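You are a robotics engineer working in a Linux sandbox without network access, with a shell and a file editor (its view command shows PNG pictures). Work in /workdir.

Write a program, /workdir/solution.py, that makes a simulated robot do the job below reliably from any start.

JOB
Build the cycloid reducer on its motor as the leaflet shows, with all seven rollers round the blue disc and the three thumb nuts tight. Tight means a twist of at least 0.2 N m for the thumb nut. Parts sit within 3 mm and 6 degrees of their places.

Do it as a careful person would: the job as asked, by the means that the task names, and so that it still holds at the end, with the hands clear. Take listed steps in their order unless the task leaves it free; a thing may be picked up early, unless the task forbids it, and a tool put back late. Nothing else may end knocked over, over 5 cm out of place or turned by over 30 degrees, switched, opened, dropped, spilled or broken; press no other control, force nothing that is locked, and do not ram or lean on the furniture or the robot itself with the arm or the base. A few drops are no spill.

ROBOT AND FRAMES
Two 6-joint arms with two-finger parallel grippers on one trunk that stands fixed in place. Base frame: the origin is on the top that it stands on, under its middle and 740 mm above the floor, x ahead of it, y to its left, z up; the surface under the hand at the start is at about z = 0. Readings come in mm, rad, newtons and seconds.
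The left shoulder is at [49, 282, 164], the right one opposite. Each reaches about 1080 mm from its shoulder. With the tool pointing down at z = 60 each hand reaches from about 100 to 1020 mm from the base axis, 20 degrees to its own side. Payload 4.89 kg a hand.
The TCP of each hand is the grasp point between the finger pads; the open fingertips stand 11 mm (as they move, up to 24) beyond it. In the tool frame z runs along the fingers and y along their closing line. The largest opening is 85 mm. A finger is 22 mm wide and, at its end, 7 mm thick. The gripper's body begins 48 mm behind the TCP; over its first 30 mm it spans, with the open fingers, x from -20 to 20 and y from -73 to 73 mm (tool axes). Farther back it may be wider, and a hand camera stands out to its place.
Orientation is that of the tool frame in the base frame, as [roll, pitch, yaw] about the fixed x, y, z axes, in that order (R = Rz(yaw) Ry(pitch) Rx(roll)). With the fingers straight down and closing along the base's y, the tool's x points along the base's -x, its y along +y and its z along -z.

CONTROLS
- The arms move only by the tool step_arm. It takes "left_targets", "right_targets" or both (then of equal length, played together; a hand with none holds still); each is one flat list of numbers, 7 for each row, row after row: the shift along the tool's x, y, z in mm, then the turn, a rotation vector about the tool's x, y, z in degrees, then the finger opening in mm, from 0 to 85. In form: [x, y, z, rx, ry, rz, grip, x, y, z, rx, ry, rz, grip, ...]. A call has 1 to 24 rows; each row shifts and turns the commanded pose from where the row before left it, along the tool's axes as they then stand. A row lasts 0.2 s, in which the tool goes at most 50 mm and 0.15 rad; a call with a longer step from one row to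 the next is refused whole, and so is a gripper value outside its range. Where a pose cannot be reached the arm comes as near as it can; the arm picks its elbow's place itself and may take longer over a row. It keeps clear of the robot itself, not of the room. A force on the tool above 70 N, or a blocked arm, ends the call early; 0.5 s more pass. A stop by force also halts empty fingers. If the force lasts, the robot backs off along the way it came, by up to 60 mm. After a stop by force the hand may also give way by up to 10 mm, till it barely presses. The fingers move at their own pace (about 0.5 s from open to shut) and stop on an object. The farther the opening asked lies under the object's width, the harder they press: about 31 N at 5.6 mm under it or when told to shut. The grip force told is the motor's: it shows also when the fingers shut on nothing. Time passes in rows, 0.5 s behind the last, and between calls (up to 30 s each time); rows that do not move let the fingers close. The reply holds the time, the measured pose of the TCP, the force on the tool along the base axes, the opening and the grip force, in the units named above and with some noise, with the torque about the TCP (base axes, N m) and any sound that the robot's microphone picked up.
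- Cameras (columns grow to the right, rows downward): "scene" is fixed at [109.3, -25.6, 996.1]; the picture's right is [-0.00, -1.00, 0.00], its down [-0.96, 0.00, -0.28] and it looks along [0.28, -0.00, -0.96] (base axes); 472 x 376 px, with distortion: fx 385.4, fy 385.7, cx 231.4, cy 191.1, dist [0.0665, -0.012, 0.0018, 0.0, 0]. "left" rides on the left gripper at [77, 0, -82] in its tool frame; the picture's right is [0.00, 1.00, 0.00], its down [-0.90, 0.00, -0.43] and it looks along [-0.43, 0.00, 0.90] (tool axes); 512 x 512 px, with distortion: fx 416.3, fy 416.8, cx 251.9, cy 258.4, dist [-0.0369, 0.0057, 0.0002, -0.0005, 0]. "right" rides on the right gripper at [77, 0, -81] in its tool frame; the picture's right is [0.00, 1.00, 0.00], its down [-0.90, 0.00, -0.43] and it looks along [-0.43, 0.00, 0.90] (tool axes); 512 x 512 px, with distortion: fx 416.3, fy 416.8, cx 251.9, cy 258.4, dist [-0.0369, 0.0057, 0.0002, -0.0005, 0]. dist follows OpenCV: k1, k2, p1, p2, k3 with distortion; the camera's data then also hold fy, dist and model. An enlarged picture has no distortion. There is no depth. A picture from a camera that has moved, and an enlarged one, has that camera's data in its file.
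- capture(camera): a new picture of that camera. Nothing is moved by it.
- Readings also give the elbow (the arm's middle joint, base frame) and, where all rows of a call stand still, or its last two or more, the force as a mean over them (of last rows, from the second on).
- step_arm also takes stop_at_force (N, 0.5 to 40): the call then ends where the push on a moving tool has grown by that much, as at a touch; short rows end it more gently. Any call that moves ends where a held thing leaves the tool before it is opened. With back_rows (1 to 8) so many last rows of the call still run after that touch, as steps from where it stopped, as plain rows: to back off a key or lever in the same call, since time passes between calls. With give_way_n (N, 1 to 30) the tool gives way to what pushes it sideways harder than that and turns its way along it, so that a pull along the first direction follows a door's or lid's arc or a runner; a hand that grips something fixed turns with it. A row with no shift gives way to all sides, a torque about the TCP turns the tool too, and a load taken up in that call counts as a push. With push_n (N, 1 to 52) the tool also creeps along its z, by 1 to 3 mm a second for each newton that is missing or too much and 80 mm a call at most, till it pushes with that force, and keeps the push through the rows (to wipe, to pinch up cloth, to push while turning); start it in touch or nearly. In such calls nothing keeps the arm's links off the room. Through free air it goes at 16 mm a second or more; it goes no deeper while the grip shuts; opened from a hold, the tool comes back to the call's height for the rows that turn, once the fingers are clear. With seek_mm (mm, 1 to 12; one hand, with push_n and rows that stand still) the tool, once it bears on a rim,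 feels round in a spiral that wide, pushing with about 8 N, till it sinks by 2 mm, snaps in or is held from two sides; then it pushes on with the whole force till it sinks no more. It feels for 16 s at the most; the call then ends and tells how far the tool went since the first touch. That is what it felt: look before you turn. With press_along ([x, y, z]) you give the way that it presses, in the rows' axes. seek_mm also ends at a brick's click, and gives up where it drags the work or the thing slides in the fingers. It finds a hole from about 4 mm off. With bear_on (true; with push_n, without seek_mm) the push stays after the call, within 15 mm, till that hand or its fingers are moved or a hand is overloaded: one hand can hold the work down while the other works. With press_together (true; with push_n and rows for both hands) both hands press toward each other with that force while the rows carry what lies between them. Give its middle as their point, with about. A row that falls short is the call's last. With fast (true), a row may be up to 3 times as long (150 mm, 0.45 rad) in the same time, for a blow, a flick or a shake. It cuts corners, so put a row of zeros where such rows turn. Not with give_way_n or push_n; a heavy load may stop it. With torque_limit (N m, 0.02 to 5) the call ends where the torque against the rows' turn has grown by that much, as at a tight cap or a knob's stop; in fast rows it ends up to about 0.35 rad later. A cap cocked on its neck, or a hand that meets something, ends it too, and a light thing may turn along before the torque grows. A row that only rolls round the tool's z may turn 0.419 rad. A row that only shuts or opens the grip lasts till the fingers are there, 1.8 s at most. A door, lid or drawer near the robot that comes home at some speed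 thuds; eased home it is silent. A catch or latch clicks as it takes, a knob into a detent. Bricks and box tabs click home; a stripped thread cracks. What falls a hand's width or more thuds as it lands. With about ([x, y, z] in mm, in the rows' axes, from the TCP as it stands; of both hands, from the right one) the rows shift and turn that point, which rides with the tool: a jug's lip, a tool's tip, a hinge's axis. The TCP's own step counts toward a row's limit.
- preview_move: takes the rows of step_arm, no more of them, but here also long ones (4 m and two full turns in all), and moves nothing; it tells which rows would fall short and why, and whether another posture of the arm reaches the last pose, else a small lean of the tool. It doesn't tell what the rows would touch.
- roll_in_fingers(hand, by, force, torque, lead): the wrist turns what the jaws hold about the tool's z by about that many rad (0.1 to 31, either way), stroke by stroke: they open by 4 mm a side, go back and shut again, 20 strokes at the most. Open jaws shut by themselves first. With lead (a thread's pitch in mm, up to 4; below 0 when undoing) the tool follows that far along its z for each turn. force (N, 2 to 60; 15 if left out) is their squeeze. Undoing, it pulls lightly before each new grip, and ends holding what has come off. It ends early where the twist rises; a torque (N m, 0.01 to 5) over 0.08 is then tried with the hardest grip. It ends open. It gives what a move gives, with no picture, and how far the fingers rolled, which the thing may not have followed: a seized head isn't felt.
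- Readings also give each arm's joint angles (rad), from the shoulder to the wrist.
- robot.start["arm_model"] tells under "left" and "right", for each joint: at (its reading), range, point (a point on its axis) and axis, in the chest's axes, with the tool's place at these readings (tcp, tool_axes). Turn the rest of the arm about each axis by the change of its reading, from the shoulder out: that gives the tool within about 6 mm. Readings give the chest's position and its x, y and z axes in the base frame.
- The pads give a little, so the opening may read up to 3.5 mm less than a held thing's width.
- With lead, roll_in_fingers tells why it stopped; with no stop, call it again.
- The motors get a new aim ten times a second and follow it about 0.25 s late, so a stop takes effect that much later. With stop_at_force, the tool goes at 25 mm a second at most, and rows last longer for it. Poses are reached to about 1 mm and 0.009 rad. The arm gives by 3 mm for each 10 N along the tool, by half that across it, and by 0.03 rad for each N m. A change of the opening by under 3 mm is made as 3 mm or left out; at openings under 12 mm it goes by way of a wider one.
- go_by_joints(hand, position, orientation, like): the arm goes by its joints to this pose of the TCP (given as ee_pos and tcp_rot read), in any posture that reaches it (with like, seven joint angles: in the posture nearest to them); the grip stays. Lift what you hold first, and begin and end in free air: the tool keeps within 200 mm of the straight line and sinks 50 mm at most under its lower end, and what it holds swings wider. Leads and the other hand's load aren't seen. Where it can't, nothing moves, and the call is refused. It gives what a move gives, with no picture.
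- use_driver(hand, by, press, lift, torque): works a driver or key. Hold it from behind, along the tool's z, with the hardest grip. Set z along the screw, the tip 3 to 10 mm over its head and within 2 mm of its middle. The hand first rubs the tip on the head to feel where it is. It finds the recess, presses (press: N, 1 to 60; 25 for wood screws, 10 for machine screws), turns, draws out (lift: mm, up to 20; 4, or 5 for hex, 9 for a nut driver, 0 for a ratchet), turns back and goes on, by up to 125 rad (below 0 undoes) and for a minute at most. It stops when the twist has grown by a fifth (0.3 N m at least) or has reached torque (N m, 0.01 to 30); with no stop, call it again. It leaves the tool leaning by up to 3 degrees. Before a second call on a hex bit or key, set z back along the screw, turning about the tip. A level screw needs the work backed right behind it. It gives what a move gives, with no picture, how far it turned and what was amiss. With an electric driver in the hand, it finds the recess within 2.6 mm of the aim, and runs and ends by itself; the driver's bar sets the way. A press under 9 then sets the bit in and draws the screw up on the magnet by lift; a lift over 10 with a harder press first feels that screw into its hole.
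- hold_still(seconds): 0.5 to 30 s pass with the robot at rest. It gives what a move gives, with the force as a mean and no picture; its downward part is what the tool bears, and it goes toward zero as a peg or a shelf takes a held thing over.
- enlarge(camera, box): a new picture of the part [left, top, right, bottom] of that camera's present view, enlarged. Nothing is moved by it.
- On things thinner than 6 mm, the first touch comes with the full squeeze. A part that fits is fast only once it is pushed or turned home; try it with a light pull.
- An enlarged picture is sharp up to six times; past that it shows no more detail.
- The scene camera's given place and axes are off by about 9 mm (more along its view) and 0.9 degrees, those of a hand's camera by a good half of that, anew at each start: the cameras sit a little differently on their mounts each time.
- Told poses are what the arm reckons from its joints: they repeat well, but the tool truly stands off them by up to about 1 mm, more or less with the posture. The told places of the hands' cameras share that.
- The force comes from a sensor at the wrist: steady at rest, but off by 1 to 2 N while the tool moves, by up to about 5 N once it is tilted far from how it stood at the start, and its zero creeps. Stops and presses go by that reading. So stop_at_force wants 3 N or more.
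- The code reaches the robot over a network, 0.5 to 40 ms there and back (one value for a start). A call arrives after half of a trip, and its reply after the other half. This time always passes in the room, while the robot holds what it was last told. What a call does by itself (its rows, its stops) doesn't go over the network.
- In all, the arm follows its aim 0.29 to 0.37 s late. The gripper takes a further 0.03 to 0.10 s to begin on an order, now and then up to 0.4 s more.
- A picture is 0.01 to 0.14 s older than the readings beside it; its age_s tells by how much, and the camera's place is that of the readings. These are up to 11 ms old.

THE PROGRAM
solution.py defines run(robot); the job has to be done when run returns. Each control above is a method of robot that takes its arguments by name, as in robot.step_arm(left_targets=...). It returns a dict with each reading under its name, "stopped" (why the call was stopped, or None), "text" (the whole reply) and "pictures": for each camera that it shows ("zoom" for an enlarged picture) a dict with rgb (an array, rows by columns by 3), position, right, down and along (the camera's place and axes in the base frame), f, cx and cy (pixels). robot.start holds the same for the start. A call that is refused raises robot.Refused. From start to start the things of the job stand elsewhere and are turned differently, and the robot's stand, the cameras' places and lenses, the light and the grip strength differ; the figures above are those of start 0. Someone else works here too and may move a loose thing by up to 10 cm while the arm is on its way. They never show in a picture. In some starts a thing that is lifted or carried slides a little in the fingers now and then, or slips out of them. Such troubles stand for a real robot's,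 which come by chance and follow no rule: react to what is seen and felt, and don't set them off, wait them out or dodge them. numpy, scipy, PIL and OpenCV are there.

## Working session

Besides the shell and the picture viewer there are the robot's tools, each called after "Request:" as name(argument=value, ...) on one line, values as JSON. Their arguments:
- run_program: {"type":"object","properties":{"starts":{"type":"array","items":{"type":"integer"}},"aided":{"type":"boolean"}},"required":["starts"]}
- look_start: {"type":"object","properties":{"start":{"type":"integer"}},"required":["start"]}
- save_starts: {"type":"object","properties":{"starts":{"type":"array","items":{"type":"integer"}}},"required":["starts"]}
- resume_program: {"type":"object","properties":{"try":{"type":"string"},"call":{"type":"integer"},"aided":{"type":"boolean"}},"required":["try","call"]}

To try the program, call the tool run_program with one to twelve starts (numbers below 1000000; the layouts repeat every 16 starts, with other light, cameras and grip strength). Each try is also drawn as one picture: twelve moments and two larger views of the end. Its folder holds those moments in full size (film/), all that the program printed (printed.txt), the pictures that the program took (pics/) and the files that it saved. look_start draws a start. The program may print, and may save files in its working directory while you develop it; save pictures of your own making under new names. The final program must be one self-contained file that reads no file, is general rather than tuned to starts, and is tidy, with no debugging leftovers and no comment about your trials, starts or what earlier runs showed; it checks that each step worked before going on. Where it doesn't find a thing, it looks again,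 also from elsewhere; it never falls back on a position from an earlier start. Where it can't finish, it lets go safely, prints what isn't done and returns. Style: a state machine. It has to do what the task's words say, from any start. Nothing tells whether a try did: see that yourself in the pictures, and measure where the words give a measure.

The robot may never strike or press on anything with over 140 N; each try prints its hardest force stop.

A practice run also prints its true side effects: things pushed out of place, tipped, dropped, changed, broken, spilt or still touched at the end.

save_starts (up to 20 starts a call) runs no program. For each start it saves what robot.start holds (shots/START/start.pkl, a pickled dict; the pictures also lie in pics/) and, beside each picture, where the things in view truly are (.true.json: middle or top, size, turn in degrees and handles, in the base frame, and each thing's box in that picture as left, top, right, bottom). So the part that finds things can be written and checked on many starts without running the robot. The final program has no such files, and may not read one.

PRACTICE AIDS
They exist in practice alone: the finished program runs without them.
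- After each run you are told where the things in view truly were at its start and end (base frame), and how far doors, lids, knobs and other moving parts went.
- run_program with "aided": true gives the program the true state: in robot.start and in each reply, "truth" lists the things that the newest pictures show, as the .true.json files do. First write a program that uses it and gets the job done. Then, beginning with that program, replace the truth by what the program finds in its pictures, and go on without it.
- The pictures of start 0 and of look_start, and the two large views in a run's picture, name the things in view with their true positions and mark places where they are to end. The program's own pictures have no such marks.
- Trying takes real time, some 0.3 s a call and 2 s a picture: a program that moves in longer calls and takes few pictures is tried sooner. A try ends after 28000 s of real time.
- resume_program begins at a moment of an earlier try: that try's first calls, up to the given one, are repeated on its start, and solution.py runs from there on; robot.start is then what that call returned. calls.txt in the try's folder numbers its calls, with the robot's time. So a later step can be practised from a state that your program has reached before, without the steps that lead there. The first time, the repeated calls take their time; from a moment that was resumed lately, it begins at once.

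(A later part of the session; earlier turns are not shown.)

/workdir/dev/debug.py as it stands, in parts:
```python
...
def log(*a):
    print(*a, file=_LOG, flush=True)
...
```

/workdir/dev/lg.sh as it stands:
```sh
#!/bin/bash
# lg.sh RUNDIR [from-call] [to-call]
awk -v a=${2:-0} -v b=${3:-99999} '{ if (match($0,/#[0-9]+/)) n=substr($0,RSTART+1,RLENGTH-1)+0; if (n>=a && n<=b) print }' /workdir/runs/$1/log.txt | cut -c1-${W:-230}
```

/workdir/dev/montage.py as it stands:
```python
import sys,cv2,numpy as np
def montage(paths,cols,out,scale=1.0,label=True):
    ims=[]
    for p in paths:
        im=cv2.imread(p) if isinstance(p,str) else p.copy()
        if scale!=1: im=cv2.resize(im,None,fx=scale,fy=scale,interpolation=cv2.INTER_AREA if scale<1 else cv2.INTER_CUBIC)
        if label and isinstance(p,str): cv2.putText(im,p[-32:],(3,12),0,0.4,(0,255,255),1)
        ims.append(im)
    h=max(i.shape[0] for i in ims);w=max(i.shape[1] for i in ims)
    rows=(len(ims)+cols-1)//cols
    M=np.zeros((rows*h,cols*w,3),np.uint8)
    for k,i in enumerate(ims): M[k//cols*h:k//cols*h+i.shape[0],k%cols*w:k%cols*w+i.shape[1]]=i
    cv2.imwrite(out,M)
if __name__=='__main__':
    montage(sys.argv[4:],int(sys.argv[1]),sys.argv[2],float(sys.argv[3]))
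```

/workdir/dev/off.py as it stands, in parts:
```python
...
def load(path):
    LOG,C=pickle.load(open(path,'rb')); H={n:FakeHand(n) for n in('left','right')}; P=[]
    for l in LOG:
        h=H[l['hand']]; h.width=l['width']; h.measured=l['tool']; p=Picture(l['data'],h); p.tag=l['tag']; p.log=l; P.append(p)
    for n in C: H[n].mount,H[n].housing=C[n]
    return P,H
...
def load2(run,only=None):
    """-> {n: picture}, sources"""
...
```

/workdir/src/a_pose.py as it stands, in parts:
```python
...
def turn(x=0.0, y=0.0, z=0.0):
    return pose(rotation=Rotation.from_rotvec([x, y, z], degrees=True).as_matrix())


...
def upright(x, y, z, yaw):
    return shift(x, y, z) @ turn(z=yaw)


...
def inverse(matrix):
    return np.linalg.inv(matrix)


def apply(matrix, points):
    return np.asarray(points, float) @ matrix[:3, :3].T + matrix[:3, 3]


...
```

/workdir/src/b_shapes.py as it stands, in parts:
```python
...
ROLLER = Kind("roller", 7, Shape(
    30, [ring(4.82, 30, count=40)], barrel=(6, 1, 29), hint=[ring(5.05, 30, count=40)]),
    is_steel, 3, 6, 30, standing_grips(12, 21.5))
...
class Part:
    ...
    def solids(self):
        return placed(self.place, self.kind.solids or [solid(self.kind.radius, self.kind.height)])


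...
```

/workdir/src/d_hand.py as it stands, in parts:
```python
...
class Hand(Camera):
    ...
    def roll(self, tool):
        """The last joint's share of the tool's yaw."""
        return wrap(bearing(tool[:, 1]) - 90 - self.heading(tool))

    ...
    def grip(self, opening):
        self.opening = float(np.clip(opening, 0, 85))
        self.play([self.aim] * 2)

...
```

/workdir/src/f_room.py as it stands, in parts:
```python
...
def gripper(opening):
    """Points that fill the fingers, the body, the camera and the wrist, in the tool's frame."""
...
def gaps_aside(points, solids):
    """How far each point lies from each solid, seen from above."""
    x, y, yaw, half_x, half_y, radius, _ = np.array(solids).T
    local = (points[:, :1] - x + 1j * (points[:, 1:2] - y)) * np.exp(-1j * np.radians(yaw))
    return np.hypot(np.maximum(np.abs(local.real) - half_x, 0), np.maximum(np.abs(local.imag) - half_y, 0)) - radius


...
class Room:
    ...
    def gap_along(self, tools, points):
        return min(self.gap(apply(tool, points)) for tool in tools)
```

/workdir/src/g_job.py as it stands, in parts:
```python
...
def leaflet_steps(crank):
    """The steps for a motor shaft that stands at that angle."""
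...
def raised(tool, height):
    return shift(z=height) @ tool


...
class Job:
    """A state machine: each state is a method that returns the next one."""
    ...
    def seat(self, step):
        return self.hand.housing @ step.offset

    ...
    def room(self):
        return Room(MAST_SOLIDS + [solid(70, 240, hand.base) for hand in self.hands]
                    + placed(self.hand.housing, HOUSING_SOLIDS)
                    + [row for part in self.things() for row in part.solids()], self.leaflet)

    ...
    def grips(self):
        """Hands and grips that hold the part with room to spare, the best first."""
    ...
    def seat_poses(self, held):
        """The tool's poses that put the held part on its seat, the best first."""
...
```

Request:
run_program(starts=[26,22,4,1004,1005,2008,2009,2010,2011,2012,2013,2014], aided=true)

```text
start 26: the program ran to its end; ended at 1226 s after 570 calls; force stops 0; side effects: none; picture: runs/022_start26/film.png
truly, at the start (base frame, mm): reducer housing middle [283.0, -23.0, 46.0], turned -93.0 degrees; eccentric cam middle [308.0, -238.0, 6.0], turned -57.0 degrees; cam bearing middle [462.0, -116.0, 6.0], turned -118.0 degrees; lobed disc middle [161.0, -207.0, 5.0], turned 108.0 degrees; steel roller middle [283.0, 316.0, 15.0], turned 145.0 degrees; steel roller middle [171.0, 188.0, 15.0], turned -60.0 degrees; steel roller middle [431.0, 41.0, 15.0], turned -61.0 degrees; steel roller middle [385.0, 291.0, 15.0], turned 174.0 degrees; steel roller middle [385.0, 34.0, 15.0], turned -159.0 degrees; output flange middle [406.0, -212.0, 20.0], turned 113.0 degrees; reducer cover middle [407.0, 160.0, 8.0], turned 3.0 degrees; output bearing middle [282.0, -141.0, 6.0], turned 63.0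 degrees; thumb nut middle [349.0, -125.0, 7.0], turned 130.0 degrees; thumb nut middle [415.0, -16.0, 7.0], turned -44.0 degrees; reducer leaflet middle [597.0, 30.0, 133.0], turned -90.0 degrees; roller holder middle [233.0, 200.0, 7.0], turned -90.0 degrees
truly, at the end (base frame, mm): reducer housing middle [281.0, -25.0, 46.0], turned -93.0 degrees; steel roller middle [244.0, -16.0, 63.0], turned -79.0 degrees; output flange middle [276.0, -25.0, 80.0], turned 148.0 degrees; reducer cover middle [270.0, -12.0, 86.0], turned 27.0 degrees; output bearing middle [276.0, -25.0, 90.0], turned 31.0 degrees; thumb nut middle [336.0, -27.0, 91.0], turned 154.0 degrees; thumb nut middle [248.0, 29.0, 91.0], turned -73.0 degrees; thumb nut middle [243.0, -75.0, 91.0], turned -17.0 degrees; roller holder middle [233.0, 200.0, 7.0], turned -90.0 degrees; reducer leaflet middle [597.0, 30.0, 133.0], turned -90.0 degrees
#149/2 pick: the fingers do not hold the blue disc well
#301/8 carry: the hand does not reach the seat
#323/8 align: the roller has slid in the fingers
The reducer is built.

start 22: the program ran to its end; ended at 1244 s after 623 calls; force stops 0; side effects: none; picture: runs/022_start22/film.png
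truly, at the start (base frame, mm): reducer housing middle [381.0, -35.0, 46.0], turned 115.0 degrees; eccentric cam middle [429.0, -300.0, 6.0], turned 89.0 degrees; cam bearing middle [225.0, -289.0, 6.0], turned 51.0 degrees; lobed disc middle [110.0, -49.0, 5.0], turned -143.0 degrees; steel roller middle [181.0, 297.0, 15.0], turned -147.0 degrees; output flange middle [289.0, -236.0, 20.0], turned 14.0 degrees; reducer cover middle [410.0, 195.0, 8.0], turned 121.0 degrees; output bearing middle [254.0, -29.0, 6.0], turned 10.0 degrees; thumb nut middle [105.0, 30.0, 7.0], turned 48.0 degrees; thumb nut middle [479.0, -336.0, 7.0], turned -13.0 degrees; thumb nut middle [428.0, -160.0, 7.0], turned 167.0 degrees; reducer leaflet middle [617.0, -46.0, 133.0], turned -92.0 degrees; relay middle [330.0, 453.0, 24.0], turned 0.0 degrees; roller holder middle [233.0, 150.0, 7.0], turned -90.0 degrees
truly, at the end (base frame, mm): reducer housing middle [379.0, -36.0, 46.0], turned 116.0 degrees; output flange middle [384.0, -33.0, 80.0], turned 56.0 degrees; reducer cover middle [370.0, -40.0, 86.0], turned 116.0 degrees; output bearing middle [383.0, -33.0, 90.0], turned 21.0 degrees; thumb nut middle [388.0, 26.0, 91.0], turned 24.0 degrees; thumb nut middle [329.0, -59.0, 91.0], turned 0.0 degrees; thumb nut middle [433.0, -67.0, 91.0], turned 7.0 degrees; reducer leaflet middle [617.0, -46.0, 133.0], turned -92.0 degrees; roller holder middle [233.0, 150.0, 7.0], turned -90.0 degrees
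#347/10 align: the output flange has slid in the fingers
#368/10 align: the output flange has slid in the fingers
#402/11 approach: the cover is not where it was
#471/13 carry: stopped in row 5 (left hand): the held thing left the tool; the commanded pose is now the measured one
The reducer is built.

start 4: the program ran to its end; ended at 1355 s after 725 calls; force stops 0; side effects: none; picture: runs/022_start4/film.png
truly, at the start (base frame, mm): reducer housing middle [292.0, -9.0, 46.0], turned -88.0 degrees; cam bearing middle [293.0, -128.0, 6.0], turned -68.0 degrees; lobed disc middle [331.0, -348.0, 5.0], turned 21.0 degrees; steel roller middle [428.0, 98.0, 15.0], turned 121.0 degrees; steel roller middle [394.0, 94.0, 15.0], turned 121.0 degrees; output flange middle [428.0, -55.0, 20.0], turned 25.0 degrees; reducer cover middle [405.0, 286.0, 8.0], turned 23.0 degrees; output bearing middle [319.0, -259.0, 6.0], turned 169.0 degrees; thumb nut middle [191.0, -71.0, 7.0], turned -100.0 degrees; thumb nut middle [246.0, -113.0, 7.0], turned -167.0 degrees; thumb nut middle [178.0, -256.0, 7.0], turned -34.0 degrees; reducer leaflet middle [612.0, -16.0, 133.0], turned -91.0 degrees; relay middle [330.0, 453.0, 24.0], turned 0.0 degrees; terminal block middle [273.0, 453.0, 20.0], turned -90.0 degrees; relay middle [330.0, 517.0, 24.0], turned -90.0 degrees; roller holder middle [233.0, 150.0, 7.0], turned -90.0 degrees
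truly, at the end (base frame, mm): reducer housing middle [291.0, -9.0, 46.0], turned -88.0 degrees; steel roller middle [318.0, -1.0, 63.0], turned 93.0 degrees; steel roller middle [271.0, 20.0, 63.0], turned -176.0 degrees; output flange middle [286.0, -10.0, 80.0], turned 32.0 degrees; reducer cover middle [279.0, 2.0, 86.0], turned 32.0 degrees; output bearing middle [286.0, -10.0, 90.0], turned -145.0 degrees; thumb nut middle [254.0, 41.0, 91.0], turned -125.0 degrees; thumb nut middle [258.0, -62.0, 91.0], turned -43.0 degrees; roller holder middle [233.0, 150.0, 7.0], turned -90.0 degrees; reducer leaflet middle [612.0, -16.0, 133.0], turned -91.0 degrees
#123/1 approach: the cam bearing is not where it was
#236/5 carry: stopped in row 5 (right hand): the held thing left the tool; the commanded pose is now the measured one
#392/9 carry: stopped in row 13 (left hand): the held thing left the tool; the commanded pose is now the measured one
#521/11 carry: stopped in row 5 (left hand): the held thing left the tool; the commanded pose is now the measured one
#574/12 carry: stopped in row 7 (right hand): the held thing left the tool; the commanded pose is now the measured one
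#601/12 carry: stopped in row 5 (right hand): the held thing left the tool; the commanded pose is now the measured one
The reducer is built.

start 1004: the program ran to its end; ended at 433 s after 264 calls; force stops 0; side effects: none; picture: runs/022_start1004/film.png
truly, at the start (base frame, mm): reducer housing middle [352.0, -40.0, 46.0], turned -179.0 degrees; eccentric cam middle [354.0, 123.0, 6.0], turned 74.0 degrees; lobed disc middle [191.0, -65.0, 5.0], turned -101.0 degrees; steel roller middle [74.0, 129.0, 15.0], turned -133.0 degrees; steel roller middle [426.0, 82.0, 15.0], turned -35.0 degrees; output flange middle [302.0, -199.0, 20.0], turned -76.0 degrees; reducer cover middle [333.0, 258.0, 8.0], turned 155.0 degrees; output bearing middle [440.0, -311.0, 6.0], turned 2.0 degrees; thumb nut middle [450.0, -451.0, 7.0], turned -144.0 degrees; thumb nut middle [294.0, -276.0, 7.0], turned -147.0 degrees; reducer leaflet middle [580.0, -61.0, 133.0], turned -89.0 degrees; relay middle [330.0, 403.0, 24.0], turned 0.0 degrees
truly, at the end (base frame, mm): cam bearing middle [300.0, -385.0, 6.0], turned 168.0 degrees; lobed disc middle [191.0, -65.0, 5.0], turned -101.0 degrees; steel roller middle [74.0, 129.0, 15.0], turned -133.0 degrees; output flange middle [210.0, -200.0, 20.0], turned 165.0 degrees; reducer cover middle [333.0, 258.0, 8.0], turned 155.0 degrees; output bearing middle [440.0, -311.0, 6.0], turned 2.0 degrees; thumb nut middle [450.0, -451.0, 7.0], turned -144.0 degrees; thumb nut middle [235.0, -125.0, 7.0], turned -88.0 degrees; thumb nut middle [77.0, -305.0, 7.0], turned -82.0 degrees; roller holder middle [233.0, 100.0, 7.0], turned -90.0 degrees; reducer leaflet middle [580.0, -61.0, 133.0], turned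 -89.0 degrees
output flange righted 2
thumb nut righted 2

start 1005: the program ran to its end; ended at 433 s after 268 calls; force stops 0; side effects: none; picture: runs/022_start1005/film.png
truly, at the start (base frame, mm): reducer housing middle [293.0, 80.0, 46.0], turned -90.0 degrees; eccentric cam middle [431.0, -95.0, 6.0], turned -166.0 degrees; cam bearing middle [465.0, 45.0, 6.0], turned -4.0 degrees; lobed disc middle [397.0, -33.0, 5.0], turned 173.0 degrees; steel roller middle [137.0, 249.0, 15.0], turned 44.0 degrees; steel roller middle [193.0, 126.0, 15.0], turned -176.0 degrees; steel roller middle [435.0, 200.0, 15.0], turned 165.0 degrees; steel roller middle [141.0, 193.0, 15.0], turned 113.0 degrees; steel roller middle [356.0, 218.0, 15.0], turned -141.0 degrees; steel roller middle [387.0, 156.0, 15.0], turned -1.0 degrees; steel roller middle [129.0, -3.0, 15.0], turned -147.0 degrees; output flange middle [129.0, -177.0, 20.0], turned 146.0 degrees; reducer cover middle [379.0, 348.0, 8.0], turned 97.0 degrees; output bearing middle [368.0, -198.0, 6.0], turned 178.0 degrees; thumb nut middle [317.0, -166.0, 7.0], turned 73.0 degrees; thumb nut middle [277.0, -45.0, 7.0], turned 125.0 degrees
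truly, at the end (base frame, mm): reducer housing middle [293.0, 80.0, 46.0], turned -90.0 degrees; eccentric cam middle [431.0, -95.0, 6.0], turned -166.0 degrees; cam bearing middle [465.0, 45.0, 6.0], turned -4.0 degrees; lobed disc middle [397.0, -33.0, 5.0], turned 173.0 degrees; steel roller middle [137.0, 249.0, 15.0], turned 44.0 degrees; steel roller middle [193.0, 126.0, 15.0], turned -176.0 degrees; steel roller middle [435.0, 200.0, 15.0], turned 165.0 degrees; steel roller middle [141.0, 193.0, 15.0], turned 113.0 degrees; steel roller middle [356.0, 218.0, 15.0], turned -141.0 degrees; steel roller middle [387.0, 156.0, 15.0], turned -1.0 degrees; steel roller middle [129.0, -3.0, 15.0], turned -147.0 degrees; output flange middle [260.0, -225.0, 20.0], turned 105.0 degrees; reducer cover middle [379.0, 348.0, 8.0], turned 97.0 degrees; output bearing middle [368.0, -198.0, 6.0], turned 178.0 degrees; thumb nut middle [317.0, -166.0, 7.0], turned 73.0 degrees; thumb nut middle [277.0, -45.0, 7.0], turned 125.0 degrees
thumb nut righted 3
#207/0 put_down stopped in row 4 (right hand): the held thing left the tool; the commanded pose is now the measured one
output flange righted 2

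start 2008: the program ran to its end; ended at 1306 s after 964 calls; force stops 0; side effects: none; picture: runs/022_start2008/film.png
truly, at the start (base frame, mm): reducer housing middle [296.0, 46.0, 46.0], turned -88.0 degrees; cam bearing middle [195.0, -269.0, 6.0], turned 70.0 degrees; lobed disc middle [359.0, -108.0, 5.0], turned -14.0 degrees; steel roller middle [194.0, 21.0, 15.0], turned -90.0 degrees; steel roller middle [269.0, 370.0, 15.0], turned -61.0 degrees; steel roller middle [408.0, 140.0, 15.0], turned 145.0 degrees; steel roller middle [357.0, 148.0, 15.0], turned 73.0 degrees; steel roller middle [167.0, -40.0, 15.0], turned -166.0 degrees; output flange middle [318.0, -196.0, 20.0], turned -138.0 degrees; reducer cover middle [466.0, 340.0, 8.0], turned -5.0 degrees; output bearing middle [160.0, -160.0, 6.0], turned 12.0 degrees; thumb nut middle [310.0, 285.0, 7.0], turned -179.0 degrees; thumb nut middle [426.0, -259.0, 7.0], turned 53.0 degrees; thumb nut middle [439.0, -50.0, 7.0], turned -17.0 degrees; reducer leaflet middle [583.0, -36.0, 133.0], turned -90.0 degrees; roller holder middle [233.0, 200.0, 7.0], turned -90.0 degrees
truly, at the end (base frame, mm): reducer housing middle [296.0, 46.0, 46.0], turned -88.0 degrees; steel roller middle [292.0, 12.0, 63.0], turned 8.0 degrees; steel roller middle [259.0, 52.0, 63.0], turned 176.0 degrees; output flange middle [291.0, 45.0, 80.0], turned -88.0 degrees; reducer cover middle [305.0, 46.0, 87.0], turned -88.0 degrees; output bearing middle [291.0, 45.0, 91.0], turned 66.0 degrees; thumb nut middle [426.0, -259.0, 7.0], turned 53.0 degrees; thumb nut middle [351.0, 47.0, 97.0], turned 0.0 degrees; reducer leaflet middle [583.0, -36.0, 133.0], turned -90.0 degrees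; roller holder middle [233.0, 200.0, 7.0], turned -90.0 degrees
#92/0 carry dropped
#156/1 carry dropped
#217/2 carry dropped
#272/3 carry dropped
#384/7 carry dropped
#561/9 carry dropped
#626/9 put_down stopped in row 6 (left hand): the held thing left the tool; the commanded pose is now the measured one
#748/10 carry dropped
#811/11 carry dropped
#882/12 carry dropped
#932/13 carry dropped
reached 13

start 2009: the program ran to its end; ended at 1643 s after 1059 calls; force stops 0; side effects: none; picture: runs/022_start2009/film.png
truly, at the start (base frame, mm): reducer housing middle [281.0, -47.0, 46.0], turned -87.0 degrees; eccentric cam middle [301.0, -189.0, 6.0], turned 16.0 degrees; cam bearing middle [120.0, -239.0, 6.0], turned -5.0 degrees; lobed disc middle [467.0, -343.0, 5.0], turned -14.0 degrees; steel roller middle [245.0, -204.0, 15.0], turned -178.0 degrees; steel roller middle [390.0, 74.0, 15.0], turned 12.0 degrees; steel roller middle [130.0, -146.0, 15.0], turned -153.0 degrees; steel roller middle [443.0, -117.0, 15.0], turned 131.0 degrees; steel roller middle [436.0, 24.0, 15.0], turned 97.0 degrees; steel roller middle [203.0, 237.0, 15.0], turned 138.0 degrees; steel roller middle [399.0, 43.0, 15.0], turned 150.0 degrees; output flange middle [71.0, -141.0, 20.0], turned -95.0 degrees; reducer cover middle [390.0, 202.0, 8.0], turned -156.0 degrees; output bearing middle [368.0, -233.0, 6.0], turned -147.0 degrees; thumb nut middle [98.0, -62.0, 7.0], turned -77.0 degrees; thumb nut middle [390.0, -44.0, 7.0], turned -7.0 degrees
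truly, at the end (base frame, mm): reducer housing middle [281.0, -47.0, 46.0], turned -87.0 degrees; cam bearing middle [120.0, -239.0, 6.0], turned -5.0 degrees; lobed disc middle [467.0, -343.0, 5.0], turned -14.0 degrees; steel roller middle [245.0, -204.0, 15.0], turned -178.0 degrees; steel roller middle [390.0, 74.0, 15.0], turned 12.0 degrees; steel roller middle [130.0, -146.0, 15.0], turned -153.0 degrees; steel roller middle [436.0, 24.0, 15.0], turned 97.0 degrees; steel roller middle [203.0, 237.0, 15.0], turned 138.0 degrees; steel roller middle [399.0, 43.0, 15.0], turned 150.0 degrees; output flange middle [71.0, -141.0, 20.0], turned -95.0 degrees; reducer cover middle [390.0, 202.0, 8.0], turned -156.0 degrees; output bearing middle [368.0, -233.0, 6.0], turned -147.0 degrees; thumb nut middle [84.0, -308.0, 7.0], turned -98.0 degrees; thumb nut middle [98.0, -62.0, 7.0], turned -77.0 degrees; roller holder middle [233.0, 100.0, 7.0], turned -90.0 degrees; reducer leaflet middle [598.0, 35.0, 133.0], turned -87.0 degrees
#106/0 carry dropped
#210/0 choose no hand reaches the eccentric cam
#286/0 choose no hand reaches the eccentric cam
#929/0 search the eccentric cam is not to be seen
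FAILED 0

start 2010: the program ran to its end; ended at 2283 s after 1585 calls; force stops 0; side effects: none; picture: runs/022_start2010/film.png
truly, at the start (base frame, mm): reducer housing middle [283.0, -23.0, 46.0], turned -93.0 degrees; eccentric cam middle [308.0, -238.0, 6.0], turned -57.0 degrees; cam bearing middle [462.0, -116.0, 6.0], turned -118.0 degrees; lobed disc middle [161.0, -207.0, 5.0], turned 108.0 degrees; steel roller middle [90.0, 261.0, 15.0], turned 135.0 degrees; steel roller middle [283.0, 316.0, 15.0], turned 145.0 degrees; steel roller middle [171.0, 188.0, 15.0], turned -60.0 degrees; steel roller middle [431.0, 41.0, 15.0], turned -61.0 degrees; steel roller middle [385.0, 291.0, 15.0], turned 174.0 degrees; steel roller middle [385.0, 34.0, 15.0], turned -159.0 degrees; steel roller middle [169.0, -117.0, 15.0], turned 107.0 degrees; output flange middle [406.0, -212.0, 20.0], turned 113.0 degrees; reducer cover middle [407.0, 160.0, 8.0], turned 3.0 degrees; output bearing middle [282.0, -141.0, 6.0], turned 63.0 degrees; thumb nut middle [349.0, -125.0, 7.0], turned 130.0 degrees; thumb nut middle [415.0, -16.0, 7.0], turned -44.0 degrees
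truly, at the end (base frame, mm): reducer housing middle [283.0, -23.0, 46.0], turned -93.0 degrees; lobed disc middle [277.0, -26.0, 63.0], turned -153.0 degrees; steel roller middle [250.0, -42.0, 63.0], turned 117.0 degrees; steel roller middle [236.0, 15.0, 26.0], turned 73.0 degrees; steel roller middle [264.0, 7.0, 63.0], turned -63.0 degrees; steel roller middle [310.0, -18.0, 63.0], turned -113.0 degrees; output flange middle [406.0, -212.0, 20.0], turned 113.0 degrees; reducer cover middle [407.0, 160.0, 8.0], turned 3.0 degrees; thumb nut middle [349.0, -125.0, 7.0], turned 130.0 degrees; thumb nut middle [415.0, -16.0, 7.0], turned -44.0 degrees; thumb nut middle [103.0, -296.0, 7.0], turned 26.0 degrees; roller holder middle [233.0, 200.0, 7.0], turned -90.0 degrees; reducer leaflet middle [597.0, 30.0, 133.0], turned -90.0 degrees
#90/0 choose no hand reaches the eccentric cam
#234/0 carry dropped
#307/1 carry dropped
#363/2 carry dropped
#416/3 pick the roller does not lift
#444/3 carry dropped
#602/7 carry dropped
#756/8 carry dropped
#823/9 choose no hand reaches the roller
#897/9 choose no hand reaches the roller
TIME
FAILED 9

start 2011: the program ran to its end; ended at 1577 s after 1112 calls; force stops 0; side effects: none; picture: runs/022_start2011/film.png
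truly, at the start (base frame, mm): reducer housing middle [324.0, -16.0, 46.0], turned 160.0 degrees; cam bearing middle [348.0, -341.0, 6.0], turned -138.0 degrees; lobed disc middle [137.0, -13.0, 5.0], turned -59.0 degrees; steel roller middle [475.0, 221.0, 15.0], turned 154.0 degrees; steel roller middle [431.0, -82.0, 15.0], turned 58.0 degrees; steel roller middle [293.0, 298.0, 15.0], turned -96.0 degrees; output flange middle [350.0, -239.0, 20.0], turned 51.0 degrees; reducer cover middle [358.0, 206.0, 8.0], turned 97.0 degrees; output bearing middle [269.0, -191.0, 6.0], turned -6.0 degrees; thumb nut middle [330.0, 104.0, 7.0], turned 114.0 degrees; thumb nut middle [422.0, -322.0, 7.0], turned 81.0 degrees; thumb nut middle [102.0, -221.0, 7.0], turned -58.0 degrees; reducer leaflet middle [615.0, -12.0, 133.0], turned -87.0 degrees; relay middle [330.0, 453.0, 24.0], turned 0.0 degrees; relay middle [330.0, 517.0, 24.0], turned -90.0 degrees
truly, at the end (base frame, mm): reducer housing middle [324.0, -16.0, 46.0], turned 160.0 degrees; eccentric cam middle [323.0, -10.0, 64.0], turned 161.0 degrees; cam bearing middle [324.0, -10.0, 64.0], turned 171.0 degrees; lobed disc middle [324.0, -10.0, 63.0], turned -20.0 degrees; steel roller middle [307.0, 34.0, 17.0], turned 91.0 degrees; steel roller middle [344.0, 17.0, 63.0], turned 44.0 degrees; steel roller middle [359.0, -8.0, 63.0], turned 105.0 degrees; steel roller middle [349.0, -34.0, 63.0], turned -113.0 degrees; steel roller middle [322.0, -44.0, 63.0], turned 45.0 degrees; steel roller middle [298.0, -28.0, 63.0], turned -94.0 degrees; steel roller middle [315.0, 20.0, 63.0], turned -131.0 degrees; output flange middle [350.0, -239.0, 20.0], turned 50.0 degrees; reducer cover middle [358.0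, 206.0, 8.0], turned 97.0 degrees; output bearing middle [269.0, -191.0, 6.0], turned -6.0 degrees; thumb nut middle [330.0, 104.0, 7.0], turned 114.0 degrees; thumb nut middle [102.0, -221.0, 7.0], turned -58.0 degrees
#97/0 approach the eccentric cam is not where it was
#133/0 carry dropped
#216/1 carry dropped
#278/2 carry dropped
#329/3 carry dropped
#390/4 carry dropped
#503/6 carry dropped
#629/7 put_down stopped in row 5 (right hand): the held thing left the tool; the commanded pose is now the measured one
#690/7 carry dropped
#840/9 carry dropped
#867/9 choose no hand reaches the roller
TIME
FAILED 9

start 2012: the program ran to its end; ended at 1286 s after 1002 calls; force stops 0; side effects: none; picture: runs/022_start2012/film.png
truly, at the start (base frame, mm): reducer housing middle [352.0, -40.0, 46.0], turned -179.0 degrees; eccentric cam middle [354.0, 123.0, 6.0], turned 74.0 degrees; cam bearing middle [300.0, -385.0, 6.0], turned 168.0 degrees; lobed disc middle [191.0, -65.0, 5.0], turned -101.0 degrees; steel roller middle [112.0, -12.0, 15.0], turned -4.0 degrees; steel roller middle [264.0, -81.0, 15.0], turned -98.0 degrees; steel roller middle [74.0, 129.0, 15.0], turned -133.0 degrees; steel roller middle [76.0, -161.0, 15.0], turned 10.0 degrees; steel roller middle [130.0, -148.0, 15.0], turned -141.0 degrees; steel roller middle [426.0, 82.0, 15.0], turned -35.0 degrees; steel roller middle [208.0, -4.0, 15.0], turned -119.0 degrees; output flange middle [302.0, -199.0, 20.0], turned -76.0 degrees; reducer cover middle [333.0, 258.0, 8.0], turned 155.0 degrees; output bearing middle [440.0, -311.0, 6.0], turned 2.0 degrees; thumb nut middle [450.0, -451.0, 7.0], turned -144.0 degrees; thumb nut middle [294.0, -276.0, 7.0], turned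 -147.0 degrees
truly, at the end (base frame, mm): reducer housing middle [352.0, -40.0, 46.0], turned -179.0 degrees; eccentric cam middle [333.0, 12.0, 17.0], turned 145.0 degrees; cam bearing middle [300.0, -385.0, 6.0], turned 168.0 degrees; lobed disc middle [191.0, -65.0, 5.0], turned -101.0 degrees; steel roller middle [112.0, -12.0, 15.0], turned -4.0 degrees; steel roller middle [264.0, -81.0, 15.0], turned -98.0 degrees; steel roller middle [74.0, 129.0, 15.0], turned -133.0 degrees; steel roller middle [76.0, -161.0, 15.0], turned 10.0 degrees; steel roller middle [130.0, -148.0, 15.0], turned -141.0 degrees; steel roller middle [426.0, 82.0, 15.0], turned -35.0 degrees; steel roller middle [208.0, -4.0, 15.0], turned -119.0 degrees; output flange middle [302.0, -199.0, 20.0], turned -76.0 degrees; reducer cover middle [333.0, 258.0, 8.0], turned 155.0 degrees; output bearing middle [440.0, -311.0, 6.0], turned 2.0 degrees; thumb nut middle [450.0, -451.0, 7.0], turned -144.0 degrees; thumb nut middle [294.0, -276.0, 7.0], turned -147.0 degrees
#97/0 approach the eccentric cam is not where it was
#126/0 carry dropped
#326/0 choose no hand reaches the eccentric cam
#400/0 choose no hand reaches the eccentric cam
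#980/0 search the arm does not get there
#983/0 search the arm does not get there
#986/0 search the arm does not get there
#989/0 search the arm does not get there
#992/0 search the arm does not get there
#995/0 search the arm does not get there
#998/0 search the arm does not get there
#1001/0 search the arm does not get there
FAILED 0

start 2013: the program ran to its end; ended at 2260 s after 992 calls; force stops 0; side effects: none; picture: runs/022_start2013/film.png
truly, at the start (base frame, mm): reducer housing middle [293.0, 80.0, 46.0], turned -90.0 degrees; cam bearing middle [465.0, 45.0, 6.0], turned -4.0 degrees; lobed disc middle [397.0, -33.0, 5.0], turned 173.0 degrees; steel roller middle [137.0, 249.0, 15.0], turned 44.0 degrees; steel roller middle [141.0, 193.0, 15.0], turned 113.0 degrees; steel roller middle [356.0, 218.0, 15.0], turned -141.0 degrees; output flange middle [129.0, -177.0, 20.0], turned 146.0 degrees; reducer cover middle [379.0, 348.0, 8.0], turned 97.0 degrees; output bearing middle [368.0, -198.0, 6.0], turned 178.0 degrees; thumb nut middle [317.0, -166.0, 7.0], turned 73.0 degrees; thumb nut middle [277.0, -45.0, 7.0], turned 125.0 degrees; thumb nut middle [162.0, 75.0, 7.0], turned -1.0 degrees; reducer leaflet middle [603.0, 63.0, 133.0], turned -88.0 degrees; fuse holder middle [278.0, 585.0, 8.0], turned -90.0 degrees; controller leaflet middle [607.0, 840.0, 133.0], turned -90.0 degrees
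truly, at the end (base frame, mm): reducer housing middle [293.0, 80.0, 46.0], turned -90.0 degrees; eccentric cam middle [288.0, 78.0, 64.0], turned -91.0 degrees; cam bearing middle [288.0, 78.0, 64.0], turned -125.0 degrees; lobed disc middle [288.0, 78.0, 63.0], turned 150.0 degrees; steel roller middle [288.0, 47.0, 63.0], turned -16.0 degrees; steel roller middle [302.0, 110.0, 63.0], turned 169.0 degrees; steel roller middle [262.0, 60.0, 63.0], turned 120.0 degrees; steel roller middle [320.0, 88.0, 63.0], turned 23.0 degrees; steel roller middle [314.0, 59.0, 63.0], turned -141.0 degrees; steel roller middle [256.0, 87.0, 63.0], turned 29.0 degrees; steel roller middle [274.0, 110.0, 63.0], turned -71.0 degrees; output flange middle [213.0, -17.0, 20.0], turned 26.0 degrees; reducer cover middle [379.0, 348.0, 8.0], turned 97.0 degrees; output bearing middle [368.0, -198.0, 6.0], turned 178.0 degrees; thumb nut middle [317.0, -166.0, 7.0], turned 73.0 degrees; thumb nut middle [277.0, -45.0, 7.0], turned 125.0 degrees
#106/0 carry dropped
#175/1 carry dropped
#203/1 align the cam bearing has slid in the fingers
#245/2 carry dropped
#482/10 carry dropped
#992/10 search the output flange is not to be seen
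TIME
FAILED 10

start 2014: the program ran to its end; ended at 2050 s after 1353 calls; force stops 0; side effects: none; picture: runs/022_start2014/film.png
truly, at the start (base frame, mm): reducer housing middle [190.0, 61.0, 46.0], turned 13.0 degrees; eccentric cam middle [292.0, -117.0, 6.0], turned 48.0 degrees; cam bearing middle [138.0, -205.0, 6.0], turned 58.0 degrees; lobed disc middle [438.0, -120.0, 5.0], turned 146.0 degrees; steel roller middle [333.0, 123.0, 15.0], turned 102.0 degrees; steel roller middle [123.0, 173.0, 15.0], turned -64.0 degrees; steel roller middle [417.0, 74.0, 15.0], turned 71.0 degrees; steel roller middle [449.0, 88.0, 15.0], turned 135.0 degrees; steel roller middle [285.0, -80.0, 15.0], turned -131.0 degrees; steel roller middle [368.0, -13.0, 15.0], turned 20.0 degrees; output flange middle [398.0, -274.0, 20.0], turned -158.0 degrees; reducer cover middle [360.0, 285.0, 8.0], turned 0.0 degrees; output bearing middle [66.0, -73.0, 6.0], turned 67.0 degrees; thumb nut middle [318.0, -239.0, 7.0], turned -20.0 degrees; thumb nut middle [365.0, -72.0, 7.0], turned -165.0 degrees; thumb nut middle [337.0, 55.0, 7.0], turned -68.0 degrees
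truly, at the end (base frame, mm): reducer housing middle [190.0, 61.0, 46.0], turned 13.0 degrees; eccentric cam middle [193.0, 56.0, 64.0], turned 14.0 degrees; cam bearing middle [193.0, 56.0, 64.0], turned 86.0 degrees; lobed disc middle [193.0, 56.0, 63.0], turned 133.0 degrees; steel roller middle [159.0, 63.0, 63.0], turned 84.0 degrees; steel roller middle [193.0, 72.0, 74.0], turned -93.0 degrees; steel roller middle [165.0, 35.0, 63.0], turned 175.0 degrees; steel roller middle [177.0, 85.0, 63.0], turned -8.0 degrees; steel roller middle [216.0, 35.0, 63.0], turned 84.0 degrees; steel roller middle [191.0, 23.0, 63.0], turned -148.0 degrees; steel roller middle [205.0, 85.0, 63.0], turned -25.0 degrees; output flange middle [398.0, -274.0, 20.0], turned -158.0 degrees; reducer cover middle [360.0, 285.0, 8.0], turned 0.0 degrees; output bearing middle [66.0, -73.0, 6.0], turned 67.0 degrees; thumb nut middle [337.0, 55.0, 7.0], turned -68.0 degrees; roller holder middle [233.0, 250.0, 7.0], turned -90.0 degrees
#105/0 carry dropped
#148/0 align the eccentric cam has slid in the fingers
#198/1 carry dropped
#248/2 carry dropped
#335/4 align the roller has slid in the fingers
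#397/6 carry stopped in row 7 (left hand): the held thing left the tool; the commanded pose is now the measured one
#499/8 carry dropped
#548/9 carry dropped
#604/9 choose no hand reaches the roller
#807/9 choose no hand reaches the roller
#958/9 choose no hand reaches the roller
TIME
FAILED 9
```

```bash
cd /workdir; W=200 dev/lg.sh 022_start2010 60 92 | tail -32; echo; W=200 dev/lg.sh 022_start26 143 149; W=200 dev/lg.sh 022_start26 284 302
```

```text
   #61 t69/145 r   w85.3 F[ 0.2 -0.1 -0.2] at [ 228. -104.  238.]  
   #63 t73/151 r   w85.3 F[-0.3 -0.2  0.6] at [278. -22. 148.]  
   #65 t78/159 r   w85.3 F[0.4 0.1 0.1] at [275. -29. 148.]  
   #66 t80/162 r   w85.3 F[ 0.  -0.2  0.1] at [275. -30. 148.]  
   #68 t84/168 r   w85.3 F[-0.1 -0.5  0. ] at [271. -25. 148.]  
   pic 70 SHAFT: moved [-0.19  0.02  0.06] tilt [ 0. -0.] yaw -1.4 support 1.00
   #72 t89/186 r   w85.3 F[-0.1 -0.1 -0.3] at [ 400. -249.  431.]  
   #73 t94/192 r   w85.3 F[ 0.2 -0.3  0. ] at [ 134. -814.  430.]  
   #74 t95/194 r   w85.3 F[0.1 0.  0. ] at [  60. -820.  429.]  
   found [('roller holder', 233, 200, 0), ('cover', 409, 145, 0), ('blue disc', 161, -207, 0), ('output flange', 406, -211, 0), ('output bearing', 283, -140, 0), ('thumb nut', 349, -125, 0), ('thumb n
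CHOOSE 0 eccentric cam 
  TROUBLE no hand reaches the eccentric cam
RECOVER 0 eccentric cam 
RESURVEY 0 eccentric cam 

   #144 t191/455 l   w62.4 F[ 0.2 -0.3 -0.5] at [ 158. -208.   66.]  
   pic 145 DISC: moved [ 0.19 -0.28  0.  ] tilt [-0.  0.] yaw 59.9 support 1.00
PICK 2 blue disc 
   #146 t192/461 l   w62.4 F[-0.2 -0.3 -0.4] at [ 159. -208.   58.]  
   #147 t194/464 l  stop=8 w62.4 F[ 0.1 -0.5 -0.2] at [ 159. -208.   24.]  
   #148 t196/465 l   w44.4 F[ 0.2 -0.2 -0.2] at [ 158. -208.   24.]  
   pic 149 DISC: moved [ 0. -0.  0.] tilt [-0.  0.] yaw 0.0 support 0.00
  TROUBLE the fingers do not hold the blue disc well
RECOVER 2 blue disc 
   #284 t341/744 l   w12.0 F[ 0.1 -0.6 -0.6] rel [-0.57 -0.24 21.4 ] tilt [0.27 0.09] yaw 0.1  
   #285 t343/751 l  stop=5 w12.0 F[ 0.5 -0.4  0.3] rel [-0.39  0.07  0.1 ] tilt [0.27 0.09] yaw 0.1  stopped in row 9 (left hand): touch
RELEASE 7 roller 
   #286 t345/753 l   w18.0 F[ 0.3 -0.4 -0.1] rel [-0.39  0.17  0.1 ] tilt [0.27 0.09] yaw 0.1  
   #287 t346/755 l   w18.0 F[ 0.3 -0.3 -0.8] at [301. -44. 129.]  
CHECK 7 roller 
   #289 t348/757 l   w85.2 F[ 0.6 -0.8 -0.7] at [269. -26. 155.]  
   pic 290 OUTLINE: moved [-0.29 -0.18  0.  ] tilt [ 0. -0.] yaw -0.0 support 0.90
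   pic 291 ROLLER: moved [0.13 0.32 0.  ] tilt [ 0. -0.] yaw -0.0 support 0.86
CHOOSE 8 roller 
APPROACH 8 roller left [12.0, 21.5, 15.0, 0.0, 0.0, 0.0]
   #295 t354/766 l   w22.0 F[ 0.1 -0.4 -0.2] at [283. 316.  75.]  
   pic 296 ROLLER: moved [ 0.33 -0.09 -0.  ] tilt [ 0. -0.] yaw 0.0 support 0.87
PICK 8 roller 
   #297 t355/768 l   w22.0 F[ 0.1  0.  -0.3] at [283. 316.  68.]  
   #298 t356/770 l  stop=8 w22.0 F[-0.1 -0.4 -0.5] at [284. 316.  44.]  
   #299 t358/771 l   w12.0 F[ 0.2 -0.3 -0.2] at [284. 316.  44.]  
   pic 300 ROLLER: moved [ 0.13 -0.59  0.  ] tilt [-0.    0.01] yaw 0.0 support 0.96
   #301 t359/774 l  stop=12 w12.0 F[ 0.3  0.  -1.3] at [284. 316.  52.]  
CARRY 8 roller 
  TROUBLE the hand does not reach the seat
RECOVER 8 roller 
PUT_DOWN 8 roller 
```

```bash
cd /workdir; grep "found" runs/022_start2010/log.txt | head -4 | cut -c1-700; grep -m1 "found" runs/022_start26/log.txt | cut -c1-700; cat > dev/t_seats.py <<'E'
exec(open('/workdir/dev/off.py').read())
class R:
    start=pickle.load(open('/workdir/shots/7/start.pkl','rb')); Refused=KeyError
    def preview_move(s,**k): return {'text':''}
j=Job(R())
for h in j.hands: h.housing=upright(300,-75,0,20)
j.steps=leaflet_steps(40)
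for st in j.steps:
    j.grip=st.kind.grips[0]; room=j.room(); pts=gripper(j.grip.width+6)
    g=[room.gap_along([raised(j.seat(st)@turn(z=y)@j.grip.tool,st.drop)],pts) for y in np.arange(0,180 if st.period==15 else 360,st.period)]
    print(st.kind.name,np.round(g,1)); st.done=True
E
python3 dev/t_seats.py
```

```text
   found [('roller holder', 233, 200, 0), ('cover', 409, 145, 0), ('blue disc', 161, -207, 0), ('output flange', 406, -211, 0), ('output bearing', 283, -140, 0), ('thumb nut', 349, -125, 0), ('thumb nut', 415, -16, 0), ('thumb nut', 307, -235, 0), ('cam bearing', 463, -115, 0), ('eccentric cam', 108, -381, 0), ('roller', 171, 187, 0), ('roller', 385, 34, 0), ('roller', 170, -117, 0), ('roller', 283, 317, 0), ('roller', 385, 291, 0), ('roller', 431, 41, 0), ('roller', 90, 261, 0)]
   found [('roller holder', 233, 200, 0), ('cover', 408, 145, 0), ('blue disc', 161, -207, 0), ('output flange', 406, -212, 0), ('output bearing', 283, -140, 0), ('thumb nut', 350, -124, 0), ('thumb nut', 415, -16, 0), ('thumb nut', 104, -295, 0), ('cam bearing', 463, -116, 0), ('roller', 171, 187, 0), ('roller', 385, 33, 0), ('roller', 170, -117, 0), ('roller', 283, 316, 0), ('roller', 385, 291, 0), ('roller', 432, 40, 0), ('roller', 91, 260, 0)]
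   found [('lying eccentric cam', 1, -392, 0)]
   found [('eccentric cam', 309, -238, 0), ('eccentric cam', 107, -382, 0)]
   found [('roller holder', 233, 200, 0), ('cover', 409, 146, 0), ('blue disc', 160, -207, 0), ('output flange', 406, -212, 0), ('output bearing', 282, -140, 0), ('thumb nut', 348, -124, 0), ('thumb nut', 415, -15, 0), ('thumb nut', 103, -297, 0), ('cam bearing', 462, -115, 0), ('eccentric cam', 307, -237, 0), ('roller', 168, -117, 0), ('roller', 385, 34, 0), ('roller', 170, 187, 0), ('roller', 283, 316, 0), ('roller', 385, 291, 0), ('roller', 431, 41, 0), ('roller', 90, 261, 0)]
eccentric cam [7.3]
cam bearing [7.8 7.7 7.8 7.7 7.7 7.7 7.8 7.8 7.8 7.8 7.8 7.7]
blue disc [ 8.  10.4 12.3  8.  10.4 12.3]
roller [ 8.6  4.8  2.4  3.1  5.3  5.4  3.2  2.3  4.5  8.4 11.1 11.4]
roller [ 3.2  5.2  2.9  4.   5.8  1.9 -3.3 -4.1 -2.3 -3.1 -5.3 -1.5]
roller [-1.9 -3.6  1.4  0.3  0.8  4.1  3.   3.8  1.6 -3.5 -1.9 -1.2]
roller [5.4 2.9 4.1 6.  5.8 3.8 3.  6.1 4.  3.3 5.5 6.5]
roller [-1.1  1.4  4.4  2.8  4.9  5.2  1.4 -1.2 -0.2  1.8  1.8 -0.3]
roller [ 1.3  2.8  4.6  0.8 -0.6  1.5  1.5 -0.7  0.9  2.8  4.4  3. ]
roller [ 3.3  3.3  3.1 -0.1 -0.3  2.   2.7  1.2 -0.7  0.9  4.8  3.3]
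output flange [15. 15. 15. 15. 15. 15.]
cover [13.4 13.4 13.4]
output bearing [9.4 9.4 9.4 9.4 9.4 9.4 9.4 9.4 9.4 9.4 9.4 9.4]
thumb nut [15. 15. 15. 15. 15. 15. 15. 15. 15. 15. 15. 15.]
thumb nut [15. 15. 15. 15. 15. 15. 15. 15. 15. 15. 15. 15.]
thumb nut [15. 15. 15. 15. 15. 15. 15. 15. 15. 15. 15. 15.]
```

```bash
cd /workdir; W=160 dev/lg.sh 022_start26 301 312 | head -12; cat dev/t_find.py
```

```text
   #301 t359/774 l  stop=12 w12.0 F[ 0.3  0.  -1.3] at [284. 316.  52.]  
CARRY 8 roller 
  TROUBLE the hand does not reach the seat
RECOVER 8 roller 
PUT_DOWN 8 roller 
   #303 t362/777 l   w12.0 F[-0.1 -0.1 -0.8] at [336. 326.  59.]  
   #304 t364/779 l  stop=4 w12.0 F[ 0.1 -0.5  0.4] at [336. 326.  45.]  stopped in row 7 (left hand): touch
   #305 t365/781 l   w22.0 F[ 0.2 -0.5 -0.1] at [336. 326.  45.]  
   #306 t367/783 l   w22.0 F[ 0.1 -0.4 -1.3] at [336. 326.  89.]  
REVIEW 8 roller 
   #308 t370/786 l   w85.2 F[ 0.3 -0.1 -0.5] at [272. -30. 156.]  
   pic 309 OUTLINE: moved [-0.07 -0.1  -0.  ] tilt [0. 0.] yaw -0.0 support 0.81
exec(open('dev/off.py').read())
cv2.setNumThreads(1)
NAME={'eccentric cam':CAM,'cam bearing':CAM_BEARING,'lobed disc':DISC,'steel roller':ROLLER,'output flange':FLANGE,'reducer cover':COVER,'output bearing':OUTPUT_BEARING,'thumb nut':NUT,'roller holder':HOLDER}
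def job(H,L):
    j=Job.__new__(Job); j.hand=H['left']; j.leaflet=L; j.loose=[]; j.part=None; j.steps=leaflet_steps(0); j.phantoms=[]; return j
if __name__=='__main__':
  for a in sys.argv[1:]:
    if '_' in a: P,H=load2(a); P=list(P.values()); S=int(a.split('start')[1])%16; W=[p for p in P if p.tag=='survey' and p.scale(p.point_at(p.size/2,0))>0.5 and p.source.name!='scene']; W=W[:15]+W[17:32]+[p for p in P if p.tag=='survey' and p.source.name=='scene'][1:]
    else: S=int(a); P,H=survey(S); W=[p for p in P if p.tag=='survey']
    T=LAY[str(S)]; t=time.time()
    j=job(H,find_leaflet(W[:30:5]))
    parts=find_parts(W,{k:k.count for k in LARGEST_FIRST},j.is_vacant)
    out=[]; ds=[]
    for o in T:
        if o['name'] in NAME:
            d=min([apart(o['centre'],p.spot) for p in parts if p.kind is NAME[o['name']]]+[999])
            if d>(22 if 'cover' in o['name'] else 4): out.append(('MISS',o['name'],o['centre'],round(d,1)))
            elif 'cover' not in o['name']: ds.append(d)
    ex=[(p.kind.name,p.place[:2,3].round().tolist(),round(yaw_of(p.place))) for p in parts if min(apart(o['centre'],p.spot) for o in T)>22]
    print(a,len(W),len(parts),round(time.time()-t,1),round(max(ds),1),out,'extra',ex,flush=True)
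```

```bash
cd /workdir; cat > dev/t_carry.py <<'E'
exec(open('/workdir/dev/off.py').read())
class R:
    start=pickle.load(open('/workdir/shots/10/start.pkl','rb')); Refused=KeyError
    def preview_move(s,**k): return {'text':''}
P,H=load2('022_start26',{296,300,309})
j=Job(R()); j.hand=j.hands[0]; p=P[300]
for h in j.hands: h.housing=p.log['housing']
j.steps=leaflet_steps(0)
for s in j.steps[:8]: s.done=True
j.part=Part(ROLLER,p.fits[-1][1]); j.grip=ROLLER.grips[1]; j.hand.opening=4; j.hand.aim=raised(p.tool,8); j.held=inverse(p.tool)@p.fits[-1][1]
print(j.held)
room=j.room(); pts=gripper(18)
print([ (round(room.gap_along([t],pts),1),round(j.hand.roll(t))) for y in range(0,360,15) for t in [j.seat(j.step)@turn(z=y)@inverse(j.held)]])
print(len(j.seat_poses(j.held)))
t=j.seat(j.step)@turn(z=30)@inverse(j.held); w=apply(t,pts); g=np.where(w[:,2:]>room.solids[:,-1]+.7,15,gaps_aside(w,room.solids)); i,k=np.unravel_index(g.argmin(),g.shape); print(g.min(),pts[i],w[i],room.solids[k])
E
python3 dev/t_carry.py
```

```text
[[-0.97 -0.26 -0.    0.89]
 [-0.26  0.97 -0.01 -0.15]
 [ 0.01 -0.   -1.   44.4 ]
 [ 0.    0.    0.    1.  ]]
[(np.float64(-16.2), -26), (np.float64(-14.4), -11), (np.float64(-14.7), 4), (np.float64(-17.1), 19), (np.float64(-17.8), 34), (np.float64(-15.0), 49), (np.float64(-11.2), 64), (np.float64(-8.4), 79), (np.float64(-9.5), 94), (np.float64(-12.2), 109), (np.float64(-16.0), 124), (np.float64(-17.6), 139), (np.float64(-15.6), 154), (np.float64(-13.8), 169), (np.float64(-14.1), -176), (np.float64(-16.3), -161), (np.float64(-16.2), -146), (np.float64(-13.3), -131), (np.float64(-9.6), -116), (np.float64(-7.0), -101), (np.float64(-7.8), -86), (np.float64(-10.6), -71), (np.float64(-14.6), -56), (np.float64(-17.0), -41)]
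0
-14.692558256511997 [-3.67 16.5  23.98] [265.76 -34.73  68.34] [277.01 -25.89 -93.09   0.     0.    29.    68.  ]
```

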